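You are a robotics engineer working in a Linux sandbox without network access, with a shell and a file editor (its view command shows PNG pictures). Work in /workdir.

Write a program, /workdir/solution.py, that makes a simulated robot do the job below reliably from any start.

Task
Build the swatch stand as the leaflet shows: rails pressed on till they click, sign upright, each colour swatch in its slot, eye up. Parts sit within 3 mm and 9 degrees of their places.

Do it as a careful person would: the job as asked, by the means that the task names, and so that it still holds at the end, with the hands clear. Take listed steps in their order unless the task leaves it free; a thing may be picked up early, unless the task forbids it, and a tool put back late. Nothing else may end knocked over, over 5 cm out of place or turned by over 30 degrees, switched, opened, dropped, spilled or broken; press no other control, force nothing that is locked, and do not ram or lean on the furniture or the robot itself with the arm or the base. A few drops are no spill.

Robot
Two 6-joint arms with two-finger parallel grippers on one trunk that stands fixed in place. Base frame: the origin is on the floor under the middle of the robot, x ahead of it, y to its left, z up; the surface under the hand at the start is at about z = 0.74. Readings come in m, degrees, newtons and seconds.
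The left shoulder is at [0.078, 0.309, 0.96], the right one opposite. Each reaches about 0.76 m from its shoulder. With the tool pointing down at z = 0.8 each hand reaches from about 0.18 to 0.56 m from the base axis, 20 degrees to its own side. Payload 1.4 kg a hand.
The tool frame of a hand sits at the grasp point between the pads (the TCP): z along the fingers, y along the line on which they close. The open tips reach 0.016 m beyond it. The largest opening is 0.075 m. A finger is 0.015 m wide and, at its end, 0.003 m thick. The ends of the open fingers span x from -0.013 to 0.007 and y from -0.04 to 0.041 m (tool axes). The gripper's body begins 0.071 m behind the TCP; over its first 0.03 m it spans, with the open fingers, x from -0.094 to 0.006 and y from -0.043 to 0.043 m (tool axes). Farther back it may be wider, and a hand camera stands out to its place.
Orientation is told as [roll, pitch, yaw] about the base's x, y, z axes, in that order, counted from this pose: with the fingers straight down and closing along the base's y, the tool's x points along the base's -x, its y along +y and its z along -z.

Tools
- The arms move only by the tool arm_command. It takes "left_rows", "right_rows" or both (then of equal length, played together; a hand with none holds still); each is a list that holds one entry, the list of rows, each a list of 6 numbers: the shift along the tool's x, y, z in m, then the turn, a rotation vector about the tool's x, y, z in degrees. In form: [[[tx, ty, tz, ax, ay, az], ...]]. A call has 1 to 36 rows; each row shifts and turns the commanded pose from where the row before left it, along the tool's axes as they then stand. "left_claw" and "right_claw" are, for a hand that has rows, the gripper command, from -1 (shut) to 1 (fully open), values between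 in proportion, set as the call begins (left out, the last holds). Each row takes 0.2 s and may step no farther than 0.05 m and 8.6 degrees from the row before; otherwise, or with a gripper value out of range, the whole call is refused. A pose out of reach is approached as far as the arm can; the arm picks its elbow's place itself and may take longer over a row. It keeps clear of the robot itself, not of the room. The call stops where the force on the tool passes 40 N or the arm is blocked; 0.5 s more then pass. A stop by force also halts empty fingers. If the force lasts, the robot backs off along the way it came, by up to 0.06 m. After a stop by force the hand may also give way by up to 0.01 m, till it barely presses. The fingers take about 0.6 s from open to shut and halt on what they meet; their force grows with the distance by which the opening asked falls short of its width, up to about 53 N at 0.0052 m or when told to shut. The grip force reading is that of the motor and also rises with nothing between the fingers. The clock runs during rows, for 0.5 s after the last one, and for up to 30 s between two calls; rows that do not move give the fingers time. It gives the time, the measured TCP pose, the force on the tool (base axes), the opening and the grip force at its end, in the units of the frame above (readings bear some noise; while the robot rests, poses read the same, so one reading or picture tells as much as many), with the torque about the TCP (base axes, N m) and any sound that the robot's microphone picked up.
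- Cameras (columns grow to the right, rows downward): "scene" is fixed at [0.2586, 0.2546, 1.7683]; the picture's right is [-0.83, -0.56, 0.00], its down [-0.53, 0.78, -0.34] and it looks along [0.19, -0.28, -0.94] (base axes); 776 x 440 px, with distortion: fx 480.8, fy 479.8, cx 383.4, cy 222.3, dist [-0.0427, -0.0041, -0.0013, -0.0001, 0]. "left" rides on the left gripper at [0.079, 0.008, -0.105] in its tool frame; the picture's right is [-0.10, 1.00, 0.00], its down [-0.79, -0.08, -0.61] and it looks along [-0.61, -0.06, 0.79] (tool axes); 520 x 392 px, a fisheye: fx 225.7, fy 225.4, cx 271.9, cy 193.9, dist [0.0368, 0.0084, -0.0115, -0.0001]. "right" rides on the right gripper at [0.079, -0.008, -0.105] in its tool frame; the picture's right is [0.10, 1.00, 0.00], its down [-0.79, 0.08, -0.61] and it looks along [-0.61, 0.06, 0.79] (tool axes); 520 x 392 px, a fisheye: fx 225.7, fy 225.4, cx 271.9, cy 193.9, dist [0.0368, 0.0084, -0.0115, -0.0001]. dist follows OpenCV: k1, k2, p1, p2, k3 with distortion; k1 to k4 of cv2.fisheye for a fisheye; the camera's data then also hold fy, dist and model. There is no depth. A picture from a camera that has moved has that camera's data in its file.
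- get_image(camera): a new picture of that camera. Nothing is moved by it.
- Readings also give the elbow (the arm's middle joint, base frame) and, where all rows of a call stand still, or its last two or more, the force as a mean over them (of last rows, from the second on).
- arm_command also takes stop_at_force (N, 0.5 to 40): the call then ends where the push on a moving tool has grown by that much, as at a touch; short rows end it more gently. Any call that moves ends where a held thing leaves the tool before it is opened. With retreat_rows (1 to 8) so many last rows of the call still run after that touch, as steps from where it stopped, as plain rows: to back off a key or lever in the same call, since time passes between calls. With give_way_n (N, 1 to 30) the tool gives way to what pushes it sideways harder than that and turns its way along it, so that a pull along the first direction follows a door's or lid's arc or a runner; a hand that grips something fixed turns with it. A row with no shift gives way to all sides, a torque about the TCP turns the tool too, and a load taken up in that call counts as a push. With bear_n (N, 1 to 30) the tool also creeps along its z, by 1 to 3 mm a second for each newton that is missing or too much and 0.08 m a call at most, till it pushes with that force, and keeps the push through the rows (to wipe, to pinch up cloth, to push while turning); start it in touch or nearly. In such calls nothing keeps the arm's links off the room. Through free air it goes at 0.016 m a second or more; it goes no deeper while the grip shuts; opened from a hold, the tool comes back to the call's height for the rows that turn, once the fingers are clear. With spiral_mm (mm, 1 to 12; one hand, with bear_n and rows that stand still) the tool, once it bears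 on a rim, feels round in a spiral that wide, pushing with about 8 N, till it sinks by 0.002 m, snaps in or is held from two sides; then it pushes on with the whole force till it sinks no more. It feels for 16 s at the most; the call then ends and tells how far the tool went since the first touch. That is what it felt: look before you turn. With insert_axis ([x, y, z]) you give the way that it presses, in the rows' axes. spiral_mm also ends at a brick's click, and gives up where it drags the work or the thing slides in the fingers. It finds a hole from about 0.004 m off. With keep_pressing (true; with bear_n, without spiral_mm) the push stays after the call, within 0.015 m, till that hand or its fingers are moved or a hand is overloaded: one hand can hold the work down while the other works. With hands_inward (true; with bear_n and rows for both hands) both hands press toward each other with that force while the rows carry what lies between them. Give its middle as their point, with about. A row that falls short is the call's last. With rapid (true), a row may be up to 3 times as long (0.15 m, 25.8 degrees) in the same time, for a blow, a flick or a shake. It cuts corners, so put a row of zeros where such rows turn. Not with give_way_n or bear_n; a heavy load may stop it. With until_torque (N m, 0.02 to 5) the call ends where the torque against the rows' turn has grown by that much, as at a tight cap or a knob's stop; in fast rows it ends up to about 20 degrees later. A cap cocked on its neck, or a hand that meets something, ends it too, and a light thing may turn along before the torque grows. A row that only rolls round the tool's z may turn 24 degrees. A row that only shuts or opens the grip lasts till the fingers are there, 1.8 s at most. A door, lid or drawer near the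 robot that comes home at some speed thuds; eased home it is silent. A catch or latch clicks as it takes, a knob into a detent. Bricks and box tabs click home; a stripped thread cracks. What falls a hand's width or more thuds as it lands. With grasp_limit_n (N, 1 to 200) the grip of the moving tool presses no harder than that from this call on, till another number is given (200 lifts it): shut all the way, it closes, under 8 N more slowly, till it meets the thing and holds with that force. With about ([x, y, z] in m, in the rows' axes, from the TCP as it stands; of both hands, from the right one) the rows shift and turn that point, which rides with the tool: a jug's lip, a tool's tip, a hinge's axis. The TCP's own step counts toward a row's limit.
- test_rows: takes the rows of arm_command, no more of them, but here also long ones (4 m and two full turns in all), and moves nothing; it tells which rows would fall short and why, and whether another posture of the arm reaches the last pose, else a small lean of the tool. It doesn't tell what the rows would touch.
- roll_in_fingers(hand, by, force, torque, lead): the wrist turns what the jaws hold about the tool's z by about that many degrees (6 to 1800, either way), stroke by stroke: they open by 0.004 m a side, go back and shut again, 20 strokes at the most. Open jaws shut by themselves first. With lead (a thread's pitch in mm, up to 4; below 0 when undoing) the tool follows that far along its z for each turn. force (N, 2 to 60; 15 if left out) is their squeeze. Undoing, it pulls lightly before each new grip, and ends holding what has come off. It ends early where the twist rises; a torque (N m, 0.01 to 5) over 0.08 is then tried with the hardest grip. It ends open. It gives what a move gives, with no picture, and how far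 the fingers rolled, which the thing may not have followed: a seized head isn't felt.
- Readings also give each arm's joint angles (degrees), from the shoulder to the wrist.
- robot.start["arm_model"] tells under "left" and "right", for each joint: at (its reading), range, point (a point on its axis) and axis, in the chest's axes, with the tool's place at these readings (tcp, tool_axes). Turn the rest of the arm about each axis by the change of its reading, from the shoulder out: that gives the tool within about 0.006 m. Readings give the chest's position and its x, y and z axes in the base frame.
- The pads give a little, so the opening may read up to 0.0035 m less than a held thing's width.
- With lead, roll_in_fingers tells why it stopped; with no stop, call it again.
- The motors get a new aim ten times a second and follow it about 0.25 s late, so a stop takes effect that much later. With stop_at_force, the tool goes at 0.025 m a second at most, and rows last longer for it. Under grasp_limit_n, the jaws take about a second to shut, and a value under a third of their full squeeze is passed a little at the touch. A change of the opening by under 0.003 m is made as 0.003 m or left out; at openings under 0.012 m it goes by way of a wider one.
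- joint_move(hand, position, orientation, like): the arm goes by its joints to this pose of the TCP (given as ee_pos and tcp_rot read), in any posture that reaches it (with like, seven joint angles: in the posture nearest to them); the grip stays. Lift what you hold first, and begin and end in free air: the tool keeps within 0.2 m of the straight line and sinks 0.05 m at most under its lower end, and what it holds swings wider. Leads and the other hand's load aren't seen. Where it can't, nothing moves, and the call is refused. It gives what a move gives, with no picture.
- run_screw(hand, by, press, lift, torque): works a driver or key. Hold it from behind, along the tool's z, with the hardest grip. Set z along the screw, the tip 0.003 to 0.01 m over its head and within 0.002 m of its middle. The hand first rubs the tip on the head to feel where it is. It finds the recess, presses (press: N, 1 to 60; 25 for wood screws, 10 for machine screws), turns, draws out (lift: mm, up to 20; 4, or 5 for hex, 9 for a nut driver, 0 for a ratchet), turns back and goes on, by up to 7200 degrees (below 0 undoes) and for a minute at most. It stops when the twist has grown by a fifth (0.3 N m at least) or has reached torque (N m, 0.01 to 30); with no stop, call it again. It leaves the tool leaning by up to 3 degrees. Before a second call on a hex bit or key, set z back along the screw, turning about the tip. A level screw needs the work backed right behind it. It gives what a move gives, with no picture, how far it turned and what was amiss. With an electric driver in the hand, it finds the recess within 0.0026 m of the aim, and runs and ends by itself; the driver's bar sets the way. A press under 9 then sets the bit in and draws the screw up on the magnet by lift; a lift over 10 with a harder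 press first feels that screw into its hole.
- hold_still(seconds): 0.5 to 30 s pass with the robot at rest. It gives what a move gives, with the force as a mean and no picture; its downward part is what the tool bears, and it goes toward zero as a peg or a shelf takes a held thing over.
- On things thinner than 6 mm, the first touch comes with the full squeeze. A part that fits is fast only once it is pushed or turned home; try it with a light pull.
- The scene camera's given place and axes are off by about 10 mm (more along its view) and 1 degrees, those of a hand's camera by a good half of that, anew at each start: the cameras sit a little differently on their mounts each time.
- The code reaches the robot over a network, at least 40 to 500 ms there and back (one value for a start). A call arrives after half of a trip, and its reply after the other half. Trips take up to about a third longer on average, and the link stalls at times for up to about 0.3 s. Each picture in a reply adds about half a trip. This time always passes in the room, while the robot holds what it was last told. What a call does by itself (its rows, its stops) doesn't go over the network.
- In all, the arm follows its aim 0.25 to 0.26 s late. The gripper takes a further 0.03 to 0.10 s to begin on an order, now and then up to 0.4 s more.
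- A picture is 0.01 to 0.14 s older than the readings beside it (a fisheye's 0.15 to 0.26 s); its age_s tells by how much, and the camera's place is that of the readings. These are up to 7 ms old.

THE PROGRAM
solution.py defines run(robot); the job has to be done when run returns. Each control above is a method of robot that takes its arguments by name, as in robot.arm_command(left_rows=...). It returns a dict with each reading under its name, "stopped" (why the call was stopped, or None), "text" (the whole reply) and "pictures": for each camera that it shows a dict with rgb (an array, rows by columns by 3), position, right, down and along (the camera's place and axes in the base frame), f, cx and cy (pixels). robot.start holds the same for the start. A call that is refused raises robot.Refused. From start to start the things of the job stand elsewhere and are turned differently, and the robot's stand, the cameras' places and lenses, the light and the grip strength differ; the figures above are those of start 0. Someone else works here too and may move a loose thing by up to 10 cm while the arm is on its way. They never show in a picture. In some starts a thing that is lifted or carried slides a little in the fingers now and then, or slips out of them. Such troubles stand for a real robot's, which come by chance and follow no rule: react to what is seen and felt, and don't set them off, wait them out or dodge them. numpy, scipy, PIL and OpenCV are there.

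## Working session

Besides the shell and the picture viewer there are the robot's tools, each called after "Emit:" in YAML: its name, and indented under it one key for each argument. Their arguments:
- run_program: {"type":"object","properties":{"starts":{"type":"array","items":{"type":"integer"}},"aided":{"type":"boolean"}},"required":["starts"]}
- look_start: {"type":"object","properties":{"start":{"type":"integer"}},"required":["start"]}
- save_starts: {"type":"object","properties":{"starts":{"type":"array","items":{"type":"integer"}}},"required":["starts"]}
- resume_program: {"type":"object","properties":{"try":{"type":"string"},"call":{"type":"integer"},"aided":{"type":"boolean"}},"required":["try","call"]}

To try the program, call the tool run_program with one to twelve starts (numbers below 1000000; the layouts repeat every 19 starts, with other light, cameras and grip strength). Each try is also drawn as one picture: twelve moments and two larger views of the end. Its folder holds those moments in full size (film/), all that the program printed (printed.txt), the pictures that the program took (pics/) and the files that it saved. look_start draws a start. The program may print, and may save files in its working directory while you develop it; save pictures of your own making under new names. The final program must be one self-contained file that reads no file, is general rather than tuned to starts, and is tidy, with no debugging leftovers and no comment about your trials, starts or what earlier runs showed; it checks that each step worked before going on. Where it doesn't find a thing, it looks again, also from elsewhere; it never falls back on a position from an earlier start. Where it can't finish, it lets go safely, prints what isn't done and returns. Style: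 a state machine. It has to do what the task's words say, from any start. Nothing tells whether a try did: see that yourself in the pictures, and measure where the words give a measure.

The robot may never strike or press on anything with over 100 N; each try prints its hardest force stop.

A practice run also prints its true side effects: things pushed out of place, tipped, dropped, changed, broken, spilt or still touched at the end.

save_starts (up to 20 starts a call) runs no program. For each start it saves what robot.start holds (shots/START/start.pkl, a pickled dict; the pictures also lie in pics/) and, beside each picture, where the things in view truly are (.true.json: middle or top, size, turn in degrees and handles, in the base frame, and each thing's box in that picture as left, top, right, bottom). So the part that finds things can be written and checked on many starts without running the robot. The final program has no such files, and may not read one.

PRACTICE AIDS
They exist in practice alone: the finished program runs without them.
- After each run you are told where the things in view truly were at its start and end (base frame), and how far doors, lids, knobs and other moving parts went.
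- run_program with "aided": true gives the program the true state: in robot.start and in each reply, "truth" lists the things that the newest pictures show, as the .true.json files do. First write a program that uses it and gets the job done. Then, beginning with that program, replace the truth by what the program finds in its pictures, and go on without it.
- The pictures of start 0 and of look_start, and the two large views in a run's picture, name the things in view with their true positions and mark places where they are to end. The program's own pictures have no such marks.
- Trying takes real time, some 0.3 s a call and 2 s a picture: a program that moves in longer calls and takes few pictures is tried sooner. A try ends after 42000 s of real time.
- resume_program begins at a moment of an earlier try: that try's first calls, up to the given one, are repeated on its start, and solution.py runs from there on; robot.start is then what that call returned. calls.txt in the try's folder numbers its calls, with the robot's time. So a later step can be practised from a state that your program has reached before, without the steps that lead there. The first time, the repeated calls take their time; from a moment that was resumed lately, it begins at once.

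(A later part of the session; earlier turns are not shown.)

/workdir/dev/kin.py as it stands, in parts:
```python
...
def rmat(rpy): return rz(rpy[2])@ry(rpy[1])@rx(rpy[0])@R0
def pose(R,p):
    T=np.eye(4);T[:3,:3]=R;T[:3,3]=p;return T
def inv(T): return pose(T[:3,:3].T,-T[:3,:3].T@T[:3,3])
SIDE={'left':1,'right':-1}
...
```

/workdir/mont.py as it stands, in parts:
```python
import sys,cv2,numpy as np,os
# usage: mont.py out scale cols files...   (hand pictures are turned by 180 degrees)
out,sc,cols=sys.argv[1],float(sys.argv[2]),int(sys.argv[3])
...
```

Emit:
run_program:
  starts: [0,15]

```text
start 0: the program ran to its end; ended at 185 s after 170 calls; force stops 0; side effects: none; picture: runs/004_start0/film.png
truly, at the start (base frame, m): swatch stand plinth middle [0.468, 0.013, 0.753], turned -165.0 degrees; colour swatch middle [0.435, -0.375, 0.769], turned -90.0 degrees; colour swatch middle [0.504, 0.371, 0.769], turned -93.0 degrees; colour swatch middle [0.496, 0.232, 0.769], turned -93.0 degrees; colour swatch middle [0.495, -0.235, 0.769], turned -90.0 degrees; colour swatch middle [0.435, -0.235, 0.769], turned -90.0 degrees; colour swatch middle [0.5, 0.302, 0.769], turned -93.0 degrees; colour swatch middle [0.44, 0.305, 0.769], turned -93.0 degrees; colour swatch middle [0.444, 0.375, 0.769], turned -93.0 degrees; colour swatch middle [0.495, -0.305, 0.769], turned -90.0 degrees; colour swatch middle [0.437, 0.235, 0.769], turned -93.0 degrees; colour swatch middle [0.435, -0.305, 0.769], turned -90.0 degrees; colour swatch middle [0.495, -0.375, 0.769], turned -90.0 degrees; header sign middle [0.62, -0.305, 0.808], turned -90.0 degrees; low rail middle [0.56, 0.298, 0.752], turned -93.0 degrees; middle rail middle [0.555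, -0.305, 0.76], turned -90.0 degrees
truly, at the end (base frame, m): swatch stand plinth middle [0.468, 0.013, 0.753], turned -165.0 degrees; colour swatch middle [0.435, -0.375, 0.769], turned -90.0 degrees; colour swatch middle [0.504, 0.371, 0.769], turned -93.0 degrees; colour swatch middle [0.496, 0.232, 0.769], turned -93.0 degrees; colour swatch middle [0.495, -0.235, 0.769], turned -90.0 degrees; colour swatch middle [0.435, -0.235, 0.769], turned -90.0 degrees; colour swatch middle [0.5, 0.302, 0.769], turned -93.0 degrees; colour swatch middle [0.44, 0.305, 0.769], turned -93.0 degrees; colour swatch middle [0.444, 0.375, 0.769], turned -93.0 degrees; colour swatch middle [0.495, -0.305, 0.769], turned -90.0 degrees; colour swatch middle [0.437, 0.235, 0.769], turned -93.0 degrees; colour swatch middle [0.435, -0.305, 0.769], turned -90.0 degrees; colour swatch middle [0.495, -0.375, 0.769], turned -90.0 degrees; header sign middle [0.62, -0.305, 0.808], turned -90.0 degrees; low rail middle [0.56, 0.298, 0.752], turned -93.0 degrees; middle rail middle [0.555, -0.305, 0.76], turned -90.0 degrees
0.] err [-2.6 -0.8 -0.9] [0.1 0.6 0. ] dq [-0.12 -0.03  0.13  0.5   0.13  0.09] F [2.6, 0.0, -0.9] 0.075  
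137  left cmd [300. 400. 950.] err [5.1 0.8 1. ] [ 0.6 -0.1 -0.3] dq [-0.51  0.78 -1.13  0.05  0.53  0.21] F [7.0, 1.3, 2.3] 0.075  
139  right cmd [ 420. -300.  920.] err [-1.6 -3.2  2.6] [0.2 0.2 0.3] dq [-0.5  -0.24 -0.2   0.64  0.2   0.8 ] F [-8.5, 0.3, -3.1] 0.075  
141  right cmd [ 500. -300.  860.] err [ 1.3 -2.3  2.7] [ 0.2 -0.3  0.3] dq [-0.31 -0.04 -0.59  0.33  0.2   0.61] F [-12.5, 0.1, -3.3] 0.075  
143  right cmd [ 500. -300.  860.] err [-0.4 -0.6 -0.7] [-0.09  0.4   0.16] dq [-0.06  0.28 -0.36  0.48  0.01  0.23] F [9.2, 0.1, -0.1] 0.075  
145  right cmd [ 520. -300.  840.] err [0.2 0.6 1.9] [ 0.4 -0.1 -0.3] dq [-0.07 -0.15 -0.24  0.25  0.39 -0.23] F [-9.9, -0.5, -1.4] 0.075  
147  right cmd [ 440. -300.  830.] err [ 0.  -0.9 -1.4] [0.3 0.6 0.1] dq [-0.29  0.54 -0.57  0.6   0.36  0.39] F [7.8, -0.5, -0.4] 0.075  
149  right cmd [ 440. -300.  830.] err [-0.2  0.7  0.8] [ 0.1 -0.2  0.3] dq [ 0.09 -0.3   0.28 -0.18  0.1   0.21] F [4.7, 0.3, -0.5] 0.075  
151  right cmd [ 440. -300.  830.] err [-2.   1.3 -1.1] [-0.   0.5  0.4] dq [ 0.19  0.16  0.03  0.31 -0.06  0.21] F [7.2, -1.4, -1.5] 0.075  
153  right cmd [ 520. -300.  840.] err [-0.7 -2.6  2.2] [ 0.  -0.2  0.1] dq [-0.34 -0.44  0.28 -0.04  0.02  0.44] F [-12.3, 0.2, -0.8] 0.075  
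155  right cmd [ 520. -300.  920.] err [ 0.  -1.  -2.3] [-0.   0.4  0.2] dq [-0.11  0.6  -0.53  0.33 -0.04  0.31] F [-8.2, -0.6, -4.2] 0.075  
157  right cmd [ 620. -300.  920.] err [-0.1  0.3  4.5] [-0.2  0.2  0.2] dq [ 0.07  0.2  -1.49  1.48 -0.14  0.21] F [9.1, -0.6, 1.8] 0.075  
159  right cmd [ 450. -200.  920.] err [ 0.7  2.5 -1.1] [ 0.3   0.4  -0.17] dq [ 0.14  0.69 -0.82  0.46  0.36 -0.34] F [-2.4, -0.9, -1.9] 0.075  
161  right cmd [450. -60. 850.] err [-0.4  1.2  1.8] [-0.   0.3  0.1] dq [ 0.1   0.28 -0.91  0.89  0.15 -0.02] F [7.3, 4.8, 1.2] 0.075  
163  right cmd [450. -40. 850.] err [ 0.2 -0.4 -2.6] [ 0.   0.4 -0.2] dq [-0.14  0.49 -0.32  0.16  0.25 -0.09] F [8.7, 8.1, 0.4] 0.075  
165  right cmd [450. -40. 850.] err [-1.1  0.1 -3.3] [-0.35  0.64  0.27] dq [ 0.05  0.65 -0.45  0.47  0.18  0.19] F [-7.7, -6.3, -2.1] 0.075  
167  right cmd [450. -40. 850.] err [-0.9  0.3 -2.9] [-0.39  0.26  0.27] dq [ 0.16  0.46 -0.19  0.13 -0.19  0.14] F [6.8, 4.5, 0.5] 0.075  
169  right cmd [450. -60. 820.] err [-1.7 -1.2 -2.1] [-0.42  0.6  -0.16] dq [ 0.    0.4  -0.27  0.62  0.03 -0.17] F [-6.8, -5.4, 0.3] 0.075

start 15: the program ran to its end; ended at 160 s after 170 calls; force stops 0; side effects: none; picture: runs/004_start15/film.png
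truly, at the start (base frame, m): swatch stand plinth middle [0.496, 0.007, 0.753], turned 39.0 degrees; colour swatch middle [0.435, -0.375, 0.769], turned -90.0 degrees; colour swatch middle [0.495, 0.375, 0.769], turned -90.0 degrees; colour swatch middle [0.495, 0.235, 0.769], turned -90.0 degrees; colour swatch middle [0.495, -0.235, 0.769], turned -90.0 degrees; colour swatch middle [0.435, -0.235, 0.769], turned -90.0 degrees; colour swatch middle [0.495, 0.305, 0.769], turned -90.0 degrees; colour swatch middle [0.435, 0.305, 0.769], turned -90.0 degrees; colour swatch middle [0.435, 0.375, 0.769], turned -90.0 degrees; colour swatch middle [0.495, -0.305, 0.769], turned -90.0 degrees; colour swatch middle [0.435, 0.235, 0.769], turned -90.0 degrees; colour swatch middle [0.435, -0.305, 0.769], turned -90.0 degrees; colour swatch middle [0.495, -0.375, 0.769], turned -90.0 degrees; header sign middle [0.62, -0.305, 0.808], turned -90.0 degrees; low rail middle [0.555, 0.305, 0.752], turned -90.0 degrees; middle rail middle [0.555, -0.305, 0.76], turned -90.0 degrees
truly, at the end (base frame, m): swatch stand plinth middle [0.496, 0.007, 0.753], turned 39.0 degrees; colour swatch middle [0.435, -0.375, 0.769], turned -90.0 degrees; colour swatch middle [0.495, 0.375, 0.769], turned -90.0 degrees; colour swatch middle [0.495, -0.235, 0.769], turned -90.0 degrees; colour swatch middle [0.435, -0.235, 0.769], turned -90.0 degrees; colour swatch middle [0.495, 0.305, 0.769], turned -90.0 degrees; colour swatch middle [0.435, 0.305, 0.769], turned -90.0 degrees; colour swatch middle [0.435, 0.375, 0.769], turned -90.0 degrees; colour swatch middle [0.495, -0.305, 0.769], turned -90.0 degrees; colour swatch middle [0.435, 0.235, 0.769], turned -90.0 degrees; colour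 swatch middle [0.435, -0.305, 0.769], turned -90.0 degrees; colour swatch middle [0.495, -0.375, 0.769], turned -90.0 degrees; header sign middle [0.62, -0.305, 0.808], turned -90.0 degrees; low rail middle [0.555, 0.305, 0.752], turned -90.0 degrees; middle rail middle [0.555, -0.305, 0.76], turned -90.0 degrees; high rail middle [0.615, 0.305, 0.768], turned -90.0 degrees
0.2  0.6 -0.2] dq [-0.31  0.78 -0.9   0.71  0.23  0.06] F [13.9, 0.6, -1.8] 0.0749  
137  left cmd [300. 400. 950.] err [2.  1.8 0.1] [ 0.2  0.1 -0.4] dq [ 0.02  0.54 -0.61  0.1   0.22 -0.42] F [6.0, 1.2, 0.5] 0.0749  
139  right cmd [ 420. -300.  920.] err [-3.7 -1.6  1.9] [0.4 0.1 0.1] dq [-0.38 -0.82  0.83  0.09  0.4   0.48] F [-9.6, -0.3, -1.1] 0.0749  
141  right cmd [ 500. -300.  860.] err [0.7 0.1 2.7] [ 0.4 -0.6  0.1] dq [-0.12 -0.67  0.52 -0.45  0.4   0.22] F [-15.5, -0.5, -2.9] 0.0749  
143  right cmd [ 500. -300.  860.] err [ 0.3  0.2 -1.1] [-0.   0.4  0.1] dq [ 0.02  0.45 -0.53  0.48  0.03  0.07] F [5.8, -0.5, 0.7] 0.0749  
145  right cmd [ 520. -300.  840.] err [ 1.2 -0.4  1.8] [ 0.2 -0.5 -0.1] dq [-0.12 -0.36  0.19 -0.35  0.15  0.02] F [10.2, 0.3, -0.3] 0.0749  
147  right cmd [ 440. -300.  830.] err [ 2.1 -0.4 -0.5] [0.2 0.3 0.1] dq [-0.19  0.64 -0.95  0.58  0.23  0.3 ] F [9.2, 1.3, -0.7] 0.0749  
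149  right cmd [ 440. -300.  830.] err [-0.6  0.4  0.9] [-0.   0.1  0.2] dq [ 0.07 -0.11 -0.02  0.22 -0.    0.13] F [-3.2, -0.2, -0.2] 0.0749  
151  right cmd [ 440. -300.  830.] err [ 0.   2.1 -0.8] [-0.   0.4  0.4] dq [ 0.34  0.42 -0.47  0.45 -0.05  0.06] F [4.3, -0.3, -0.9] 0.0749  
153  right cmd [ 520. -300.  840.] err [ 0.  -0.9  0.3] [ 0.  -0.2 -0. ] dq [-0.12 -0.21  0.31 -0.3   0.02  0.12] F [-12.5, 1.5, 0.3] 0.0749  
155  right cmd [ 520. -300.  920.] err [ 1.  -0.8 -4.7] [-0.   0.4  0. ] dq [-0.07  0.83 -0.38 -0.04 -0.04  0.07] F [-9.5, 1.0, -3.4] 0.0749  
157  right cmd [ 620. -300.  920.] err [-0.5  0.1  0.2] [-0.2  0.3  0.1] dq [ 0.06  0.19 -0.53  0.63 -0.19  0.13] F [-5.0, -0.8, -0.8] 0.0749  
159  right cmd [ 450. -200.  920.] err [ 2.   0.1 -3.1] [ 0.   0.3 -0.1] dq [-0.08  0.87 -0.67  0.09  0.07 -0.02] F [-3.5, -1.7, -1.6] 0.0749  
161  right cmd [450. -60. 850.] err [-0.5  0.   2.8] [0.29 0.4  0.35] dq [-0.13 -0.03 -0.58  0.77  0.52  0.41] F [-9.1, -5.9, -1.0] 0.0749  
163  right cmd [450. -40. 850.] err [-0.8 -1.8 -3.7] [-0.5  0.5 -0.2] dq [-0.09  0.56 -0.14  0.3  -0.07 -0.11] F [-6.0, -5.5, -1.0] 0.0749  
165  right cmd [450. -40. 850.] err [-0.8 -0.3 -3.5] [-0.21  0.64  0.1 ] dq [-0.05  0.61 -0.34  0.34  0.27  0.08] F [-3.4, -1.8, -2.1] 0.0749  
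167  right cmd [450. -40. 850.] err [-0.6  0.1 -4. ] [-0.39  0.26  0.27] dq [ 0.12  0.57 -0.11 -0.06 -0.18  0.18] F [-5.2, -2.0, -0.2] 0.0749  
169  right cmd [450. -60. 820.] err [-0.5 -1.4 -3.5] [-0.35  0.41 -0.35] dq [-0.09  0.59 -0.23  0.21 -0.05 -0.26] F [-2.8, -3.2, 0.1] 0.0749
```

```bash
cd /workdir; ls runs; cut -c1-200 runs/004_start0/printed.txt | head -62
```

```text
002_start1
003_start0
004_start0
004_start15
1  right cmd [ 300. -400. 1000.] err [-2.1  0.3  2.2] [ 0.2  0.2 -0.3] dq [-0.19 -0.17 -0.27  0.7   0.12 -0.11] F [-3.5, 2.3, -1.1] 0.075  
3  left cmd [420.  60. 830.] err [ 0.9 -0.1  5.1] [-0.45  0.09  0.21] dq [ 0.22 -0.37 -0.6   0.78 -0.42  0.05] F [7.9, -5.5, -0.2] 0.075  
5 rest left cmd [420.  60. 830.] err [ 0.9 -0.6  4.7] [-0.5   0.    0.11] dq [ 0.16 -0.38 -0.49  0.58 -0.41  0.01] F [0.4, -0.1, 1.2] 0.075  
7 ax0 left cmd [421.  60. 830.] err [ 0.2 -0.6  3.9] [-0.5   0.    0.11] dq [ 0.11 -0.45 -0.17  0.34 -0.41  0.06] F [-2.9, 2.2, 0.4] 0.075  
8 ax0 left cmd [422.  60. 830.] err [-0.1 -0.9  2.8] [-0.36  0.04  0.03] dq [ 0.02 -0.28 -0.19  0.3  -0.32  0.05] F [-3.6, 2.9, 0.4] 0.075  
9 ax0 left cmd [423.  60. 830.] err [-0.7 -0.2  1.6] [-0.31  0.12  0.13] dq [ 0.06 -0.3   0.12  0.11 -0.32  0.12] F [-3.6, 2.3, 0.5] 0.075  
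10 ax0 left cmd [424.  60. 830.] err [ 0.4 -1.2  2.3] [-0.47 -0.13  0.03] dq [ 0.02 -0.31 -0.03 -0.03 -0.3   0.05] F [0.3, -1.0, 0.1] 0.075  
11 ax0 left cmd [425.  60. 830.] err [-0.3 -0.9  1. ] [-0.36  0.04 -0.07] dq [ 0.   -0.2   0.09 -0.07 -0.33 -0.03] F [-5.9, 4.3, -0.5] 0.075  
12 ax0 left cmd [426.  60. 830.] err [-0.3 -1.2  1.6] [-0.47 -0.13 -0.07] dq [-0.03 -0.4   0.29 -0.27 -0.31  0.01] F [-2.4, 2.0, 0.3] 0.075  
13 ax0 left cmd [425.  60. 830.] err [-0.2 -2.5  1.8] [-0.47 -0.13 -0.17] dq [-0.16 -0.22 -0.06 -0.09 -0.3   0.04] F [4.4, -2.9, -0.8] 0.075  
14 ax0 left cmd [424.  60. 830.] err [ 0.5 -1.6  1.2] [-0.42 -0.05 -0.17] dq [-0.02 -0.07 -0.19 -0.03 -0.33 -0.11] F [0.3, -1.9, 0.3] 0.075  
15 ax0 left cmd [423.  60. 830.] err [ 0.9 -1.3  0.6] [-0.36  0.04 -0.17] dq [ 0.04  0.1  -0.35  0.05 -0.35 -0.17] F [-0.2, -0.4, -0.1] 0.075  
16 ax0 left cmd [422.  60. 830.] err [ 0.6 -0.8 -0.6] [-0.26  0.21 -0.17] dq [ 0.08  0.27 -0.34  0.08 -0.37 -0.2 ] F [1.1, 0.3, -1.0] 0.075  
17 ax0 left cmd [421.  60. 830.] err [-0.4 -0.4 -1.8] [-0.03  0.42 -0.25] dq [ 0.02  0.41 -0.3   0.19 -0.3  -0.23] F [7.9, -4.5, 0.3] 0.075  
18 ax0 left cmd [420.  60. 830.] err [-0.8  0.5 -2.7] [-0.03  0.42 -0.25] dq [ 0.08  0.28  0.14 -0.13 -0.31 -0.3 ] F [6.8, -5.6, 0.0] 0.075  
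19 ax0 left cmd [419.  60. 830.] err [ 0.2  0.7 -3. ] [ 0.02  0.51 -0.25] dq [ 0.18  0.56 -0.27  0.09 -0.33 -0.39] F [3.5, -0.9, -1.5] 0.075  
20 ax0 left cmd [418.  60. 830.] err [ 0.   0.1 -2.2] [-0.11  0.47 -0.17] dq [ 0.14  0.44 -0.26  0.11 -0.4  -0.26] F [3.3, -1.5, -1.0] 0.075  
21 ax0 left cmd [419.  60. 830.] err [-0.5  0.6 -2.9] [-0.11  0.47 -0.17] dq [ 0.15  0.34  0.09 -0.14 -0.41 -0.27] F [-5.5, 4.4, -1.2] 0.075  
22 ax0 left cmd [420.  60. 830.] err [-1.2  0.5 -2.6] [-0.11  0.47 -0.17] dq [ 0.09  0.2   0.27 -0.17 -0.4  -0.21] F [-0.8, 0.5, -0.1] 0.075  
23 ax1 left cmd [420.  61. 830.] err [-1.2 -0.3 -2.4] [-0.16  0.38 -0.17] dq [ 0.01  0.2   0.22 -0.21 -0.38 -0.13] F [3.5, -2.5, -0.1] 0.075  
25 ax1 left cmd [420.  62. 830.] err [-1.  -0.9 -2.3] [-0.16  0.38 -0.07] dq [-0.04  0.31 -0.01 -0.08 -0.36  0.02] F [1.3, -1.5, 0.6] 0.075  
27 ax1 left cmd [420.  63. 830.] err [-1.7 -0.7 -3. ] [-0.03  0.42 -0.05] dq [-0.1   0.32  0.16 -0.14 -0.25  0.08] F [1.4, -0.8, -0.6] 0.075  
29 ax1 left cmd [420.  64. 830.] err [-1.9 -1.  -2.6] [-0.03  0.42 -0.05] dq [-0.15  0.29  0.11 -0.06 -0.25  0.13] F [2.5, -2.3, -1.2] 0.075  
31 ax1 left cmd [420.  65. 830.] err [-1.6 -0.1 -2.8] [ 0.02  0.51 -0.05] dq [-0.03  0.34  0.08  0.01 -0.27  0.01] F [2.9, -2.7, 0.4] 0.075  
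33 ax1 left cmd [420.  66. 830.] err [-2.  -0.6 -1.8] [-0.03  0.42 -0.05] dq [-0.11  0.16  0.15  0.03 -0.25  0.09] F [1.9, -1.9, -0.1] 0.075  
35 ax1 left cmd [420.  65. 830.] err [-2.1  0.2 -1.9] [-0.03  0.42 -0.05] dq [-0.04  0.04  0.38 -0.09 -0.26  0.02] F [-1.6, 0.1, -0.1] 0.075  
37 ax1 left cmd [420.  64. 830.] err [-2.3  0.4 -1.8] [-0.03  0.42 -0.15] dq [-0.03 -0.03  0.49 -0.14 -0.28 -0.08] F [0.1, -0.3, -0.5] 0.075  
39 ax1 left cmd [420.  63. 830.] err [-2.2  1.  -1.6] [-0.08  0.33 -0.15] dq [ 0.03 -0.21  0.74 -0.32 -0.28 -0.15] F [-2.2, 1.2, -0.1] 0.075  
41 ax1 left cmd [420.  62. 830.] err [-1.4  1.  -0.5] [-0.23  0.08 -0.15] dq [ 0.08 -0.44  0.87 -0.52 -0.26 -0.2 ] F [3.1, -2.0, -1.0] 0.075  
43 ax1 left cmd [420.  61. 830.] err [-1.9  1.1 -0.9] [-0.18  0.16 -0.15] dq [ 0.06 -0.42  0.94 -0.51 -0.27 -0.18] F [-0.4, 1.4, 1.7] 0.075  
45 ax1 left cmd [420.  60. 830.] err [-0.8  1.3  0.2] [-0.42 -0.05 -0.17] dq [ 0.19 -0.63  1.03 -0.71 -0.36 -0.31] F [-1.8, 1.6, 0.0] 0.075  
47 ax1 left cmd [420.  59. 830.] err [-0.1 -0.1  1.4] [-0.52 -0.22 -0.27] dq [ 0.08 -0.61  0.7  -0.6  -0.34 -0.31] F [-2.8, 2.5, -0.8] 0.075  
49 ax1 left cmd [420.  58. 830.] err [-0.2 -0.9  1.7] [-0.57 -0.31 -0.17] dq [-0.01 -0.63  0.67 -0.63 -0.3  -0.12] F [-2.4, 1.5, 0.2] 0.075  
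51 ax1 left cmd [420.  59. 830.] err [ 0.1 -1.4  1.6] [-0.57 -0.31 -0.17] dq [-0.04 -0.5   0.46 -0.55 -0.3  -0.09] F [-0.9, 0.9, 0.2] 0.075  
53 ax1 left cmd [420.  60. 830.] err [ 0.6 -2.   1.8] [-0.57 -0.31 -0.07] dq [-0.06 -0.33  0.12 -0.36 -0.28  0.03] F [1.1, -0.6, 0.5] 0.075  
55 ax2 left cmd [420.  60. 831.] err [ 0.6 -1.8  0.7] [-0.52 -0.22 -0.07] dq [-0.03 -0.18  0.12 -0.41 -0.3   0.01] F [-1.6, 1.5, -0.7] 0.075  
56 ax2 left cmd [420.  60. 832.] err [ 0.4 -2.4  0.5] [-0.52 -0.22 -0.17] dq [-0.11 -0.13  0.07 -0.42 -0.3  -0.01] F [-3.1, 3.4, -0.3] 0.075  
57 ax2 left cmd [420.  60. 833.] err [ 0.3 -2.3  0.1] [-0.57 -0.31 -0.17] dq [-0.12 -0.23  0.34 -0.69 -0.29 -0.01] F [5.1, -3.8, -0.9] 0.075  
58 ax2 left cmd [420.  60. 834.] err [ 0.2 -1.6 -1. ] [-0.47 -0.13 -0.07] dq [-0.04 -0.06  0.31 -0.63 -0.3   0.01] F [-2.7, 1.4, -0.8] 0.075  
59 ax2 left cmd [420.  60. 835.] err [-0.1 -0.8 -1.6] [-0.36  0.04 -0.07] dq [ 0.03  0.01  0.33 -0.53 -0.33 -0.05] F [-2.4, 1.9, -0.3] 0.075  
60 ax2 left cmd [420.  60. 836.] err [-0.1 -1.7 -1.6] [-0.36  0.04 -0.07] dq [-0.07  0.14  0.12 -0.43 -0.32  0.04] F [-1.6, 1.6, -0.4] 0.075  
61 ax2 left cmd [420.  60. 835.] err [-0.1 -1.7 -0.6] [-0.36  0.04 -0.07] dq [-0.07  0.07  0.   -0.25 -0.32  0.04] F [-1.3, 0.2, -1.3] 0.075  
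62 ax2 left cmd [420.  60. 834.] err [-0.2 -1.5  0.3] [-0.36  0.04 -0.07] dq [-0.05 -0.04 -0.02 -0.12 -0.32  0.03] F [0.8, -1.4, -0.2] 0.075  
63 ax2 left cmd [420.  60. 833.] err [-0.3 -1.6  1.1] [-0.36  0.04 -0.07] dq [-0.07 -0.11 -0.1   0.03 -0.32  0.05] F [-0.4, -0.2, 1.4] 0.075  
64 ax2 left cmd [420.  60. 832.] err [ 0.2 -1.3  2. ] [-0.36  0.04 -0.07] dq [-0.   -0.12 -0.29  0.23 -0.33 -0.02] F [-0.4, 0.8, -0.7] 0.075  
65 ax2 left cmd [420.  60. 831.] err [-0.2 -0.8  2.1] [-0.36  0.04 -0.07] dq [ 0.02 -0.27 -0.05  0.14 -0.33 -0.04] F [0.9, -0.5, 1.3] 0.075  
66 ax2 left cmd [420.  60. 830.] err [-0.1 -1.2  2.9] [-0.42 -0.05 -0.07] dq [-0.02 -0.36 -0.09  0.17 -0.32 -0.01] F [1.3, -0.5, 0.8] 0.075  
67 ax2 left cmd [420.  60. 829.] err [-0.1 -0.4  2.5] [-0.42 -0.05 -0.07] dq [ 0.07 -0.44  0.14  0.01 -0.33 -0.09] F [1.0, -1.0, 1.1] 0.075  
68 ax2 left cmd [420.  60. 828.] err [-0.8 -0.3  2.2] [-0.36  0.04 -0.07] dq [ 0.03 -0.46  0.26  0.02 -0.33 -0.05] F [-0.2, -0.5, -0.3] 0.075  
69 ax2 left cmd [420.  60. 829.] err [-0.9 -0.5  1.3] [-0.36  0.04 -0.07] dq [-0.   -0.38  0.34 -0.14 -0.33 -0.02] F [-1.2, -0.3, -0.4] 0.075  
70 ax2 left cmd [420.  60. 830.] err [-0.5 -0.3  0.6] [-0.42 -0.05 -0.07] dq [ 0.05 -0.38  0.5  -0.41 -0.33 -0.07] F [-1.6, 1.5, -0.6] 0.075  
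71 from(0.03, 0, 0) left cmd [420.  60. 830.] err [ 1.6  2.  -5.6] [ 0.16  0.54 -0.14] dq [ 0.39  0.96 -0.35 -0.13 -0.25 -0.5 ] F [7.5, -5.0, -1.7] 0.075  
73 from(-0.03, 0, 0) left cmd [420.  60. 830.] err [ 1.6 -1.1  4.9] [-0.63 -0.61 -0.06] dq [ 0.06 -0.77  0.15 -0.26 -0.18 -0.09] F [4.4, -4.1, 0.4] 0.075  
75 from(0, 0.03, 0) left cmd [420.  60. 830.] err [2.5 1.1 3.8] [-0.55 -0.66 -0.14] dq [ 0.32 -0.82  0.5  -0.59 -0.13 -0.44] F [-6.4, 4.8, 0.5] 0.075  
77 from(0, -0.03, 0) left cmd [420.  60. 830.] err [-2.2  0.3 -3.3] [ 0.19  0.41 -0.02] dq [-0.1   0.24  0.39 -0.17 -0.07  0.09] F [7.3, -6.0, -1.4] 0.075  
79 from(0, 0, 0.03) left cmd [420.  60. 830.] err [-0.1 -0.4  4. ] [-0.36 -0.54 -0.02] dq [-0.06 -0.9   0.6  -0.35  0.02  0.03] F [-3.8, 1.9, 1.3] 0.075  
81 from(0, 0, -0.02) left cmd [420.  60. 830.] err [-4.1  1.  -5.5] [ 0.38  0.53 -0.11] dq [-0.21  0.17  1.06 -0.56  0.02  0.09] F [-8.0, 5.6, -1.1] 0.075  
83 from(0, 0, 0.03) left cmd [420.  60. 830.] err [ 0.2 -2.4  7. ] [-0.31 -0.46 -0.12] dq [-0.24 -0.69 -0.47  0.62  0.03  0.12] F [-0.5, 0.3, 2.7] 0.075  
85 from(0, 0, 0.03) left cmd [420.  60. 830.] err [ 0.  -0.6  6.2] [-0.31 -0.46 -0.02] dq [-0.07 -0.91  0.1   0.26  0.02  0.04] F [1.1, -0.1, 1.9] 0.075  
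87  left cmd [450.  60. 880.] err [ 0.7 -0.8  2.3] [-0.1  -0.4  -0.32] dq [-0.09 -0.24 -0.11 -0.07  0.08 -0.24] F [7.7, -5.2, 0.5] 0.075  
89  left cmd [450.  60. 850.] err [ 1.2  0.5 -1.9] [-0.   0.4  0.4] dq [ 0.23  0.67 -0.79  0.46 -0.22  0.2 ] F [-6.1, 5.2, -0.9] 0.075  
91  left cmd [450.  60. 850.] err [ 0.2  0.7 -2.6] [0.5  0.28 0.2 ] dq [-0.03  0.56 -0.4   0.31  0.33  0.13] F [4.5, -3.2, 0.7] 0.075  
```

```bash
cd /workdir && cat > dev/lm.py <<'E'
import sys,cv2,numpy as np,pickle
# usage: lm.py out log scale cols gamma idx...  (pictures of a log, hand pictures turned by 180 degrees)
def montage(ims,cols):
    h=max(i.shape[0] for i in ims);w=max(i.shape[1] for i in ims)
    ims=[np.pad(i,((0,h-i.shape[0]),(0,w-i.shape[1]),(0,0))) for i in ims]
    while len(ims)%cols: ims.append(ims[0]*0)
    return np.vstack([np.hstack(ims[k:k+cols]) for k in range(0,len(ims),cols)])
if __name__=='__main__':
    out,log,sc,cols,g=sys.argv[1],pickle.load(open(sys.argv[2],'rb')),float(sys.argv[3]),int(sys.argv[4]),float(sys.argv[5])
    ims=[]
    for i in sys.argv[6:]:
        im=list(log[int(i)][2]['pictures'].values())[0]['rgb'][:,:,::-1]
        if im.shape[1]==520: im=im[::-1,::-1][80:]
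        im=cv2.resize(((im/255.)**g*255).astype(np.uint8),None,fx=sc,fy=sc,interpolation=cv2.INTER_CUBIC)
        cv2.putText(im,i,(5,18),0,0.6,(0,255,255),2);ims.append(im)
    cv2.imwrite(out,montage(ims,cols))
E
python3 dev/lm.py v/a.png runs/004_start0/log.pkl 1.6 2 0.7 86 90 94 102 166 170
```

```text
(no output)
```

View /workdir/v/a.png

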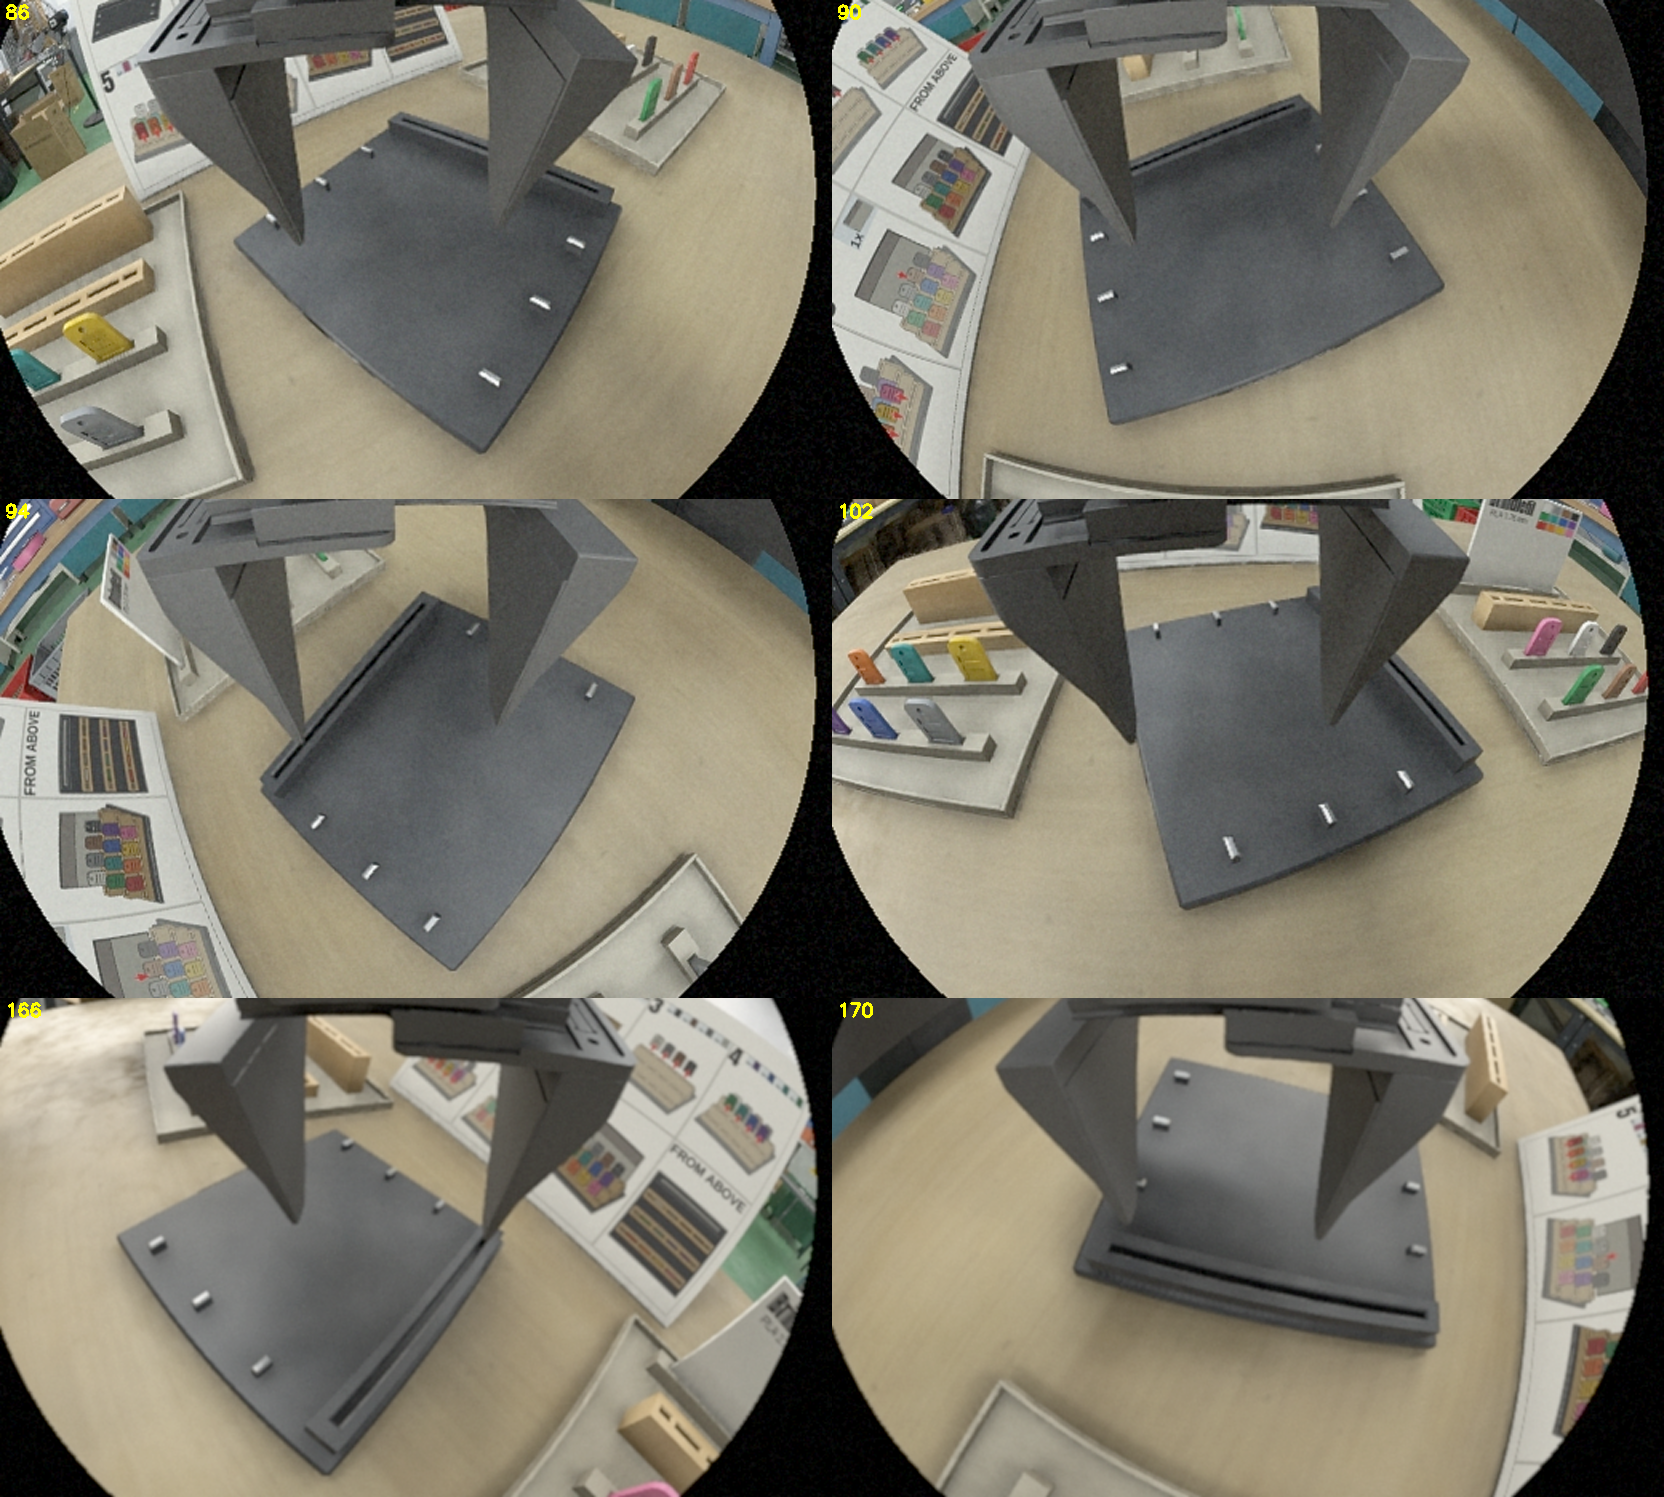

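```bash
cd /workdir/dev && cat > vis0.py <<'E'
from kin import *
import cv2,pickle
np.set_printoptions(precision=2,suppress=True,linewidth=170)
def expm(v):
    return pose(Rot.from_rotvec(v[3:]).as_matrix(),v[:3])
class Cam:
    def __init__(s,p):
        s.rgb=p['rgb'];s.f=np.array([p['f'],p['fy']]);s.c=np.array([p['cx'],p['cy']]);s.k=np.array(p['dist']);s.fish=p['model']=='fisheye'
        U,_,V=np.linalg.svd(np.array([p['right'],p['down'],p['along']]).T)
        s.T=pose(U@V,p['position']);s.im=s.rgb.astype(np.float32)
    def px(s,X):
        k=s.k
        if s.fish:
            r=np.hypot(X[...,0],X[...,1])+1e-12;t=np.minimum(np.arctan2(r,X[...,2]),1.55);t2=t*t
            return X[...,:2]*(t*(1+t2*(k[0]+t2*(k[1]+t2*(k[2]+t2*k[3]))))/r)[...,None]*s.f+s.c
        x=X[...,0]/X[...,2];y=X[...,1]/X[...,2];r=np.minimum(x*x+y*y,2);d=1+r*(k[0]+r*(k[1]+r*k[4]))
        return np.stack([x*d+2*k[2]*x*y+k[3]*(r+2*x*x),y*d+k[2]*(r+2*y*y)+2*k[3]*x*y],-1)*s.f+s.c
    def proj(s,X,T=None):
        T=s.T if T is None else T
        return s.px((X-T[:3,3])@T[:3,:3])
def samp(im,uv):
    sh=uv.shape[:-1];m=uv.reshape(-1,2).astype(np.float32);n=len(m);w=1024
    m=np.pad(m,((0,(-n)%w),(0,0))).reshape(-1,w,2)
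    o=cv2.remap(im,m,None,cv2.INTER_LINEAR,borderMode=cv2.BORDER_REPLICATE)
    return o.reshape(-1,*im.shape[2:])[:n].reshape(*sh,*im.shape[2:])
def plane(cam,T,O,u,v,w,h,res):
    a,b=np.meshgrid((np.arange(int(w/res))+.5)*res-w/2,(np.arange(int(h/res))+.5)*res-h/2)
    X=np.array(O)+a[...,None]*np.array(u)-b[...,None]*np.array(v)
    return cv2.remap(cam.rgb,cam.proj(X,T).astype(np.float32),None,cv2.INTER_CUBIC)
def load(path):
    L=pickle.load(open(path,'rb'));out={};r=None
    for i,(n,kw,x) in enumerate(L):
        if 'time_s' in x:r=x
        if n=='get_image':
            c=Cam(x['pictures'][kw['camera']]);c.name=kw['camera'];c.r=r;c.i=i;out[i]=c
            if c.name!='scene': c.tool=pose(rmat(r[c.name+'_tcp_rot']),r[c.name+'_ee_pos'])
    return out
E
cat > t1.py <<'E'
from vis0 import *
from lm import montage
C=load('../runs/004_start15/log.pkl')
# gripper mask from variance over pictures
ims=[]
for h in SIDE:
    A=np.array([c.im for c in C.values() if c.name==h][-34:])
    print(h,[ (inv(c.tool)@c.T)[:3,3]*1000 for c in C.values() if c.name==h][::8])
    print(np.round(np.mean([ (inv(c.tool)@c.T) for c in C.values() if c.name==h],0),4).tolist())
    m=A.mean(0)
    ims.append(cv2.resize(((m/255)**.7*255).astype(np.uint8)[:,:,::-1],None,fx=1.6,fy=1.6,interpolation=cv2.INTER_CUBIC))
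for i in (86,90,94,102):
    ims.append(plane(C[i],C[i].T,[.5,0.05,.75],[0,-1,0],[1,0,0],.83,.5,.001)[:,:,::-1])
cv2.imwrite('../v/a.png',montage(ims,2))
E
python3 t1.py
```

```text
left [array([  78.45,    7.11, -105.79]), array([  78.28,    7.31, -105.85]), array([  77.84,    7.52, -105.24]), array([  78.25,    7.58, -105.44]), array([  79.58,    7.1 , -105.31]), array([  78.25,    7.47, -105.61]), array([  78.43,    8.33, -105.61])]
[[-0.0956, -0.7874, -0.609, 0.0785], [0.9954, -0.0759, -0.0582, 0.0074], [-0.0004, -0.6118, 0.791, -0.1055], [0.0, 0.0, 0.0, 1.0]]
right [array([  79.  ,   -8.74, -103.43]), array([  77.9 ,   -7.43, -104.25])]
[[0.0993, -0.7866, -0.6095, 0.0791], [0.9951, 0.0783, 0.0612, -0.0082], [-0.0004, -0.6125, 0.7905, -0.1038], [0.0, 0.0, 0.0, 1.0]]
```

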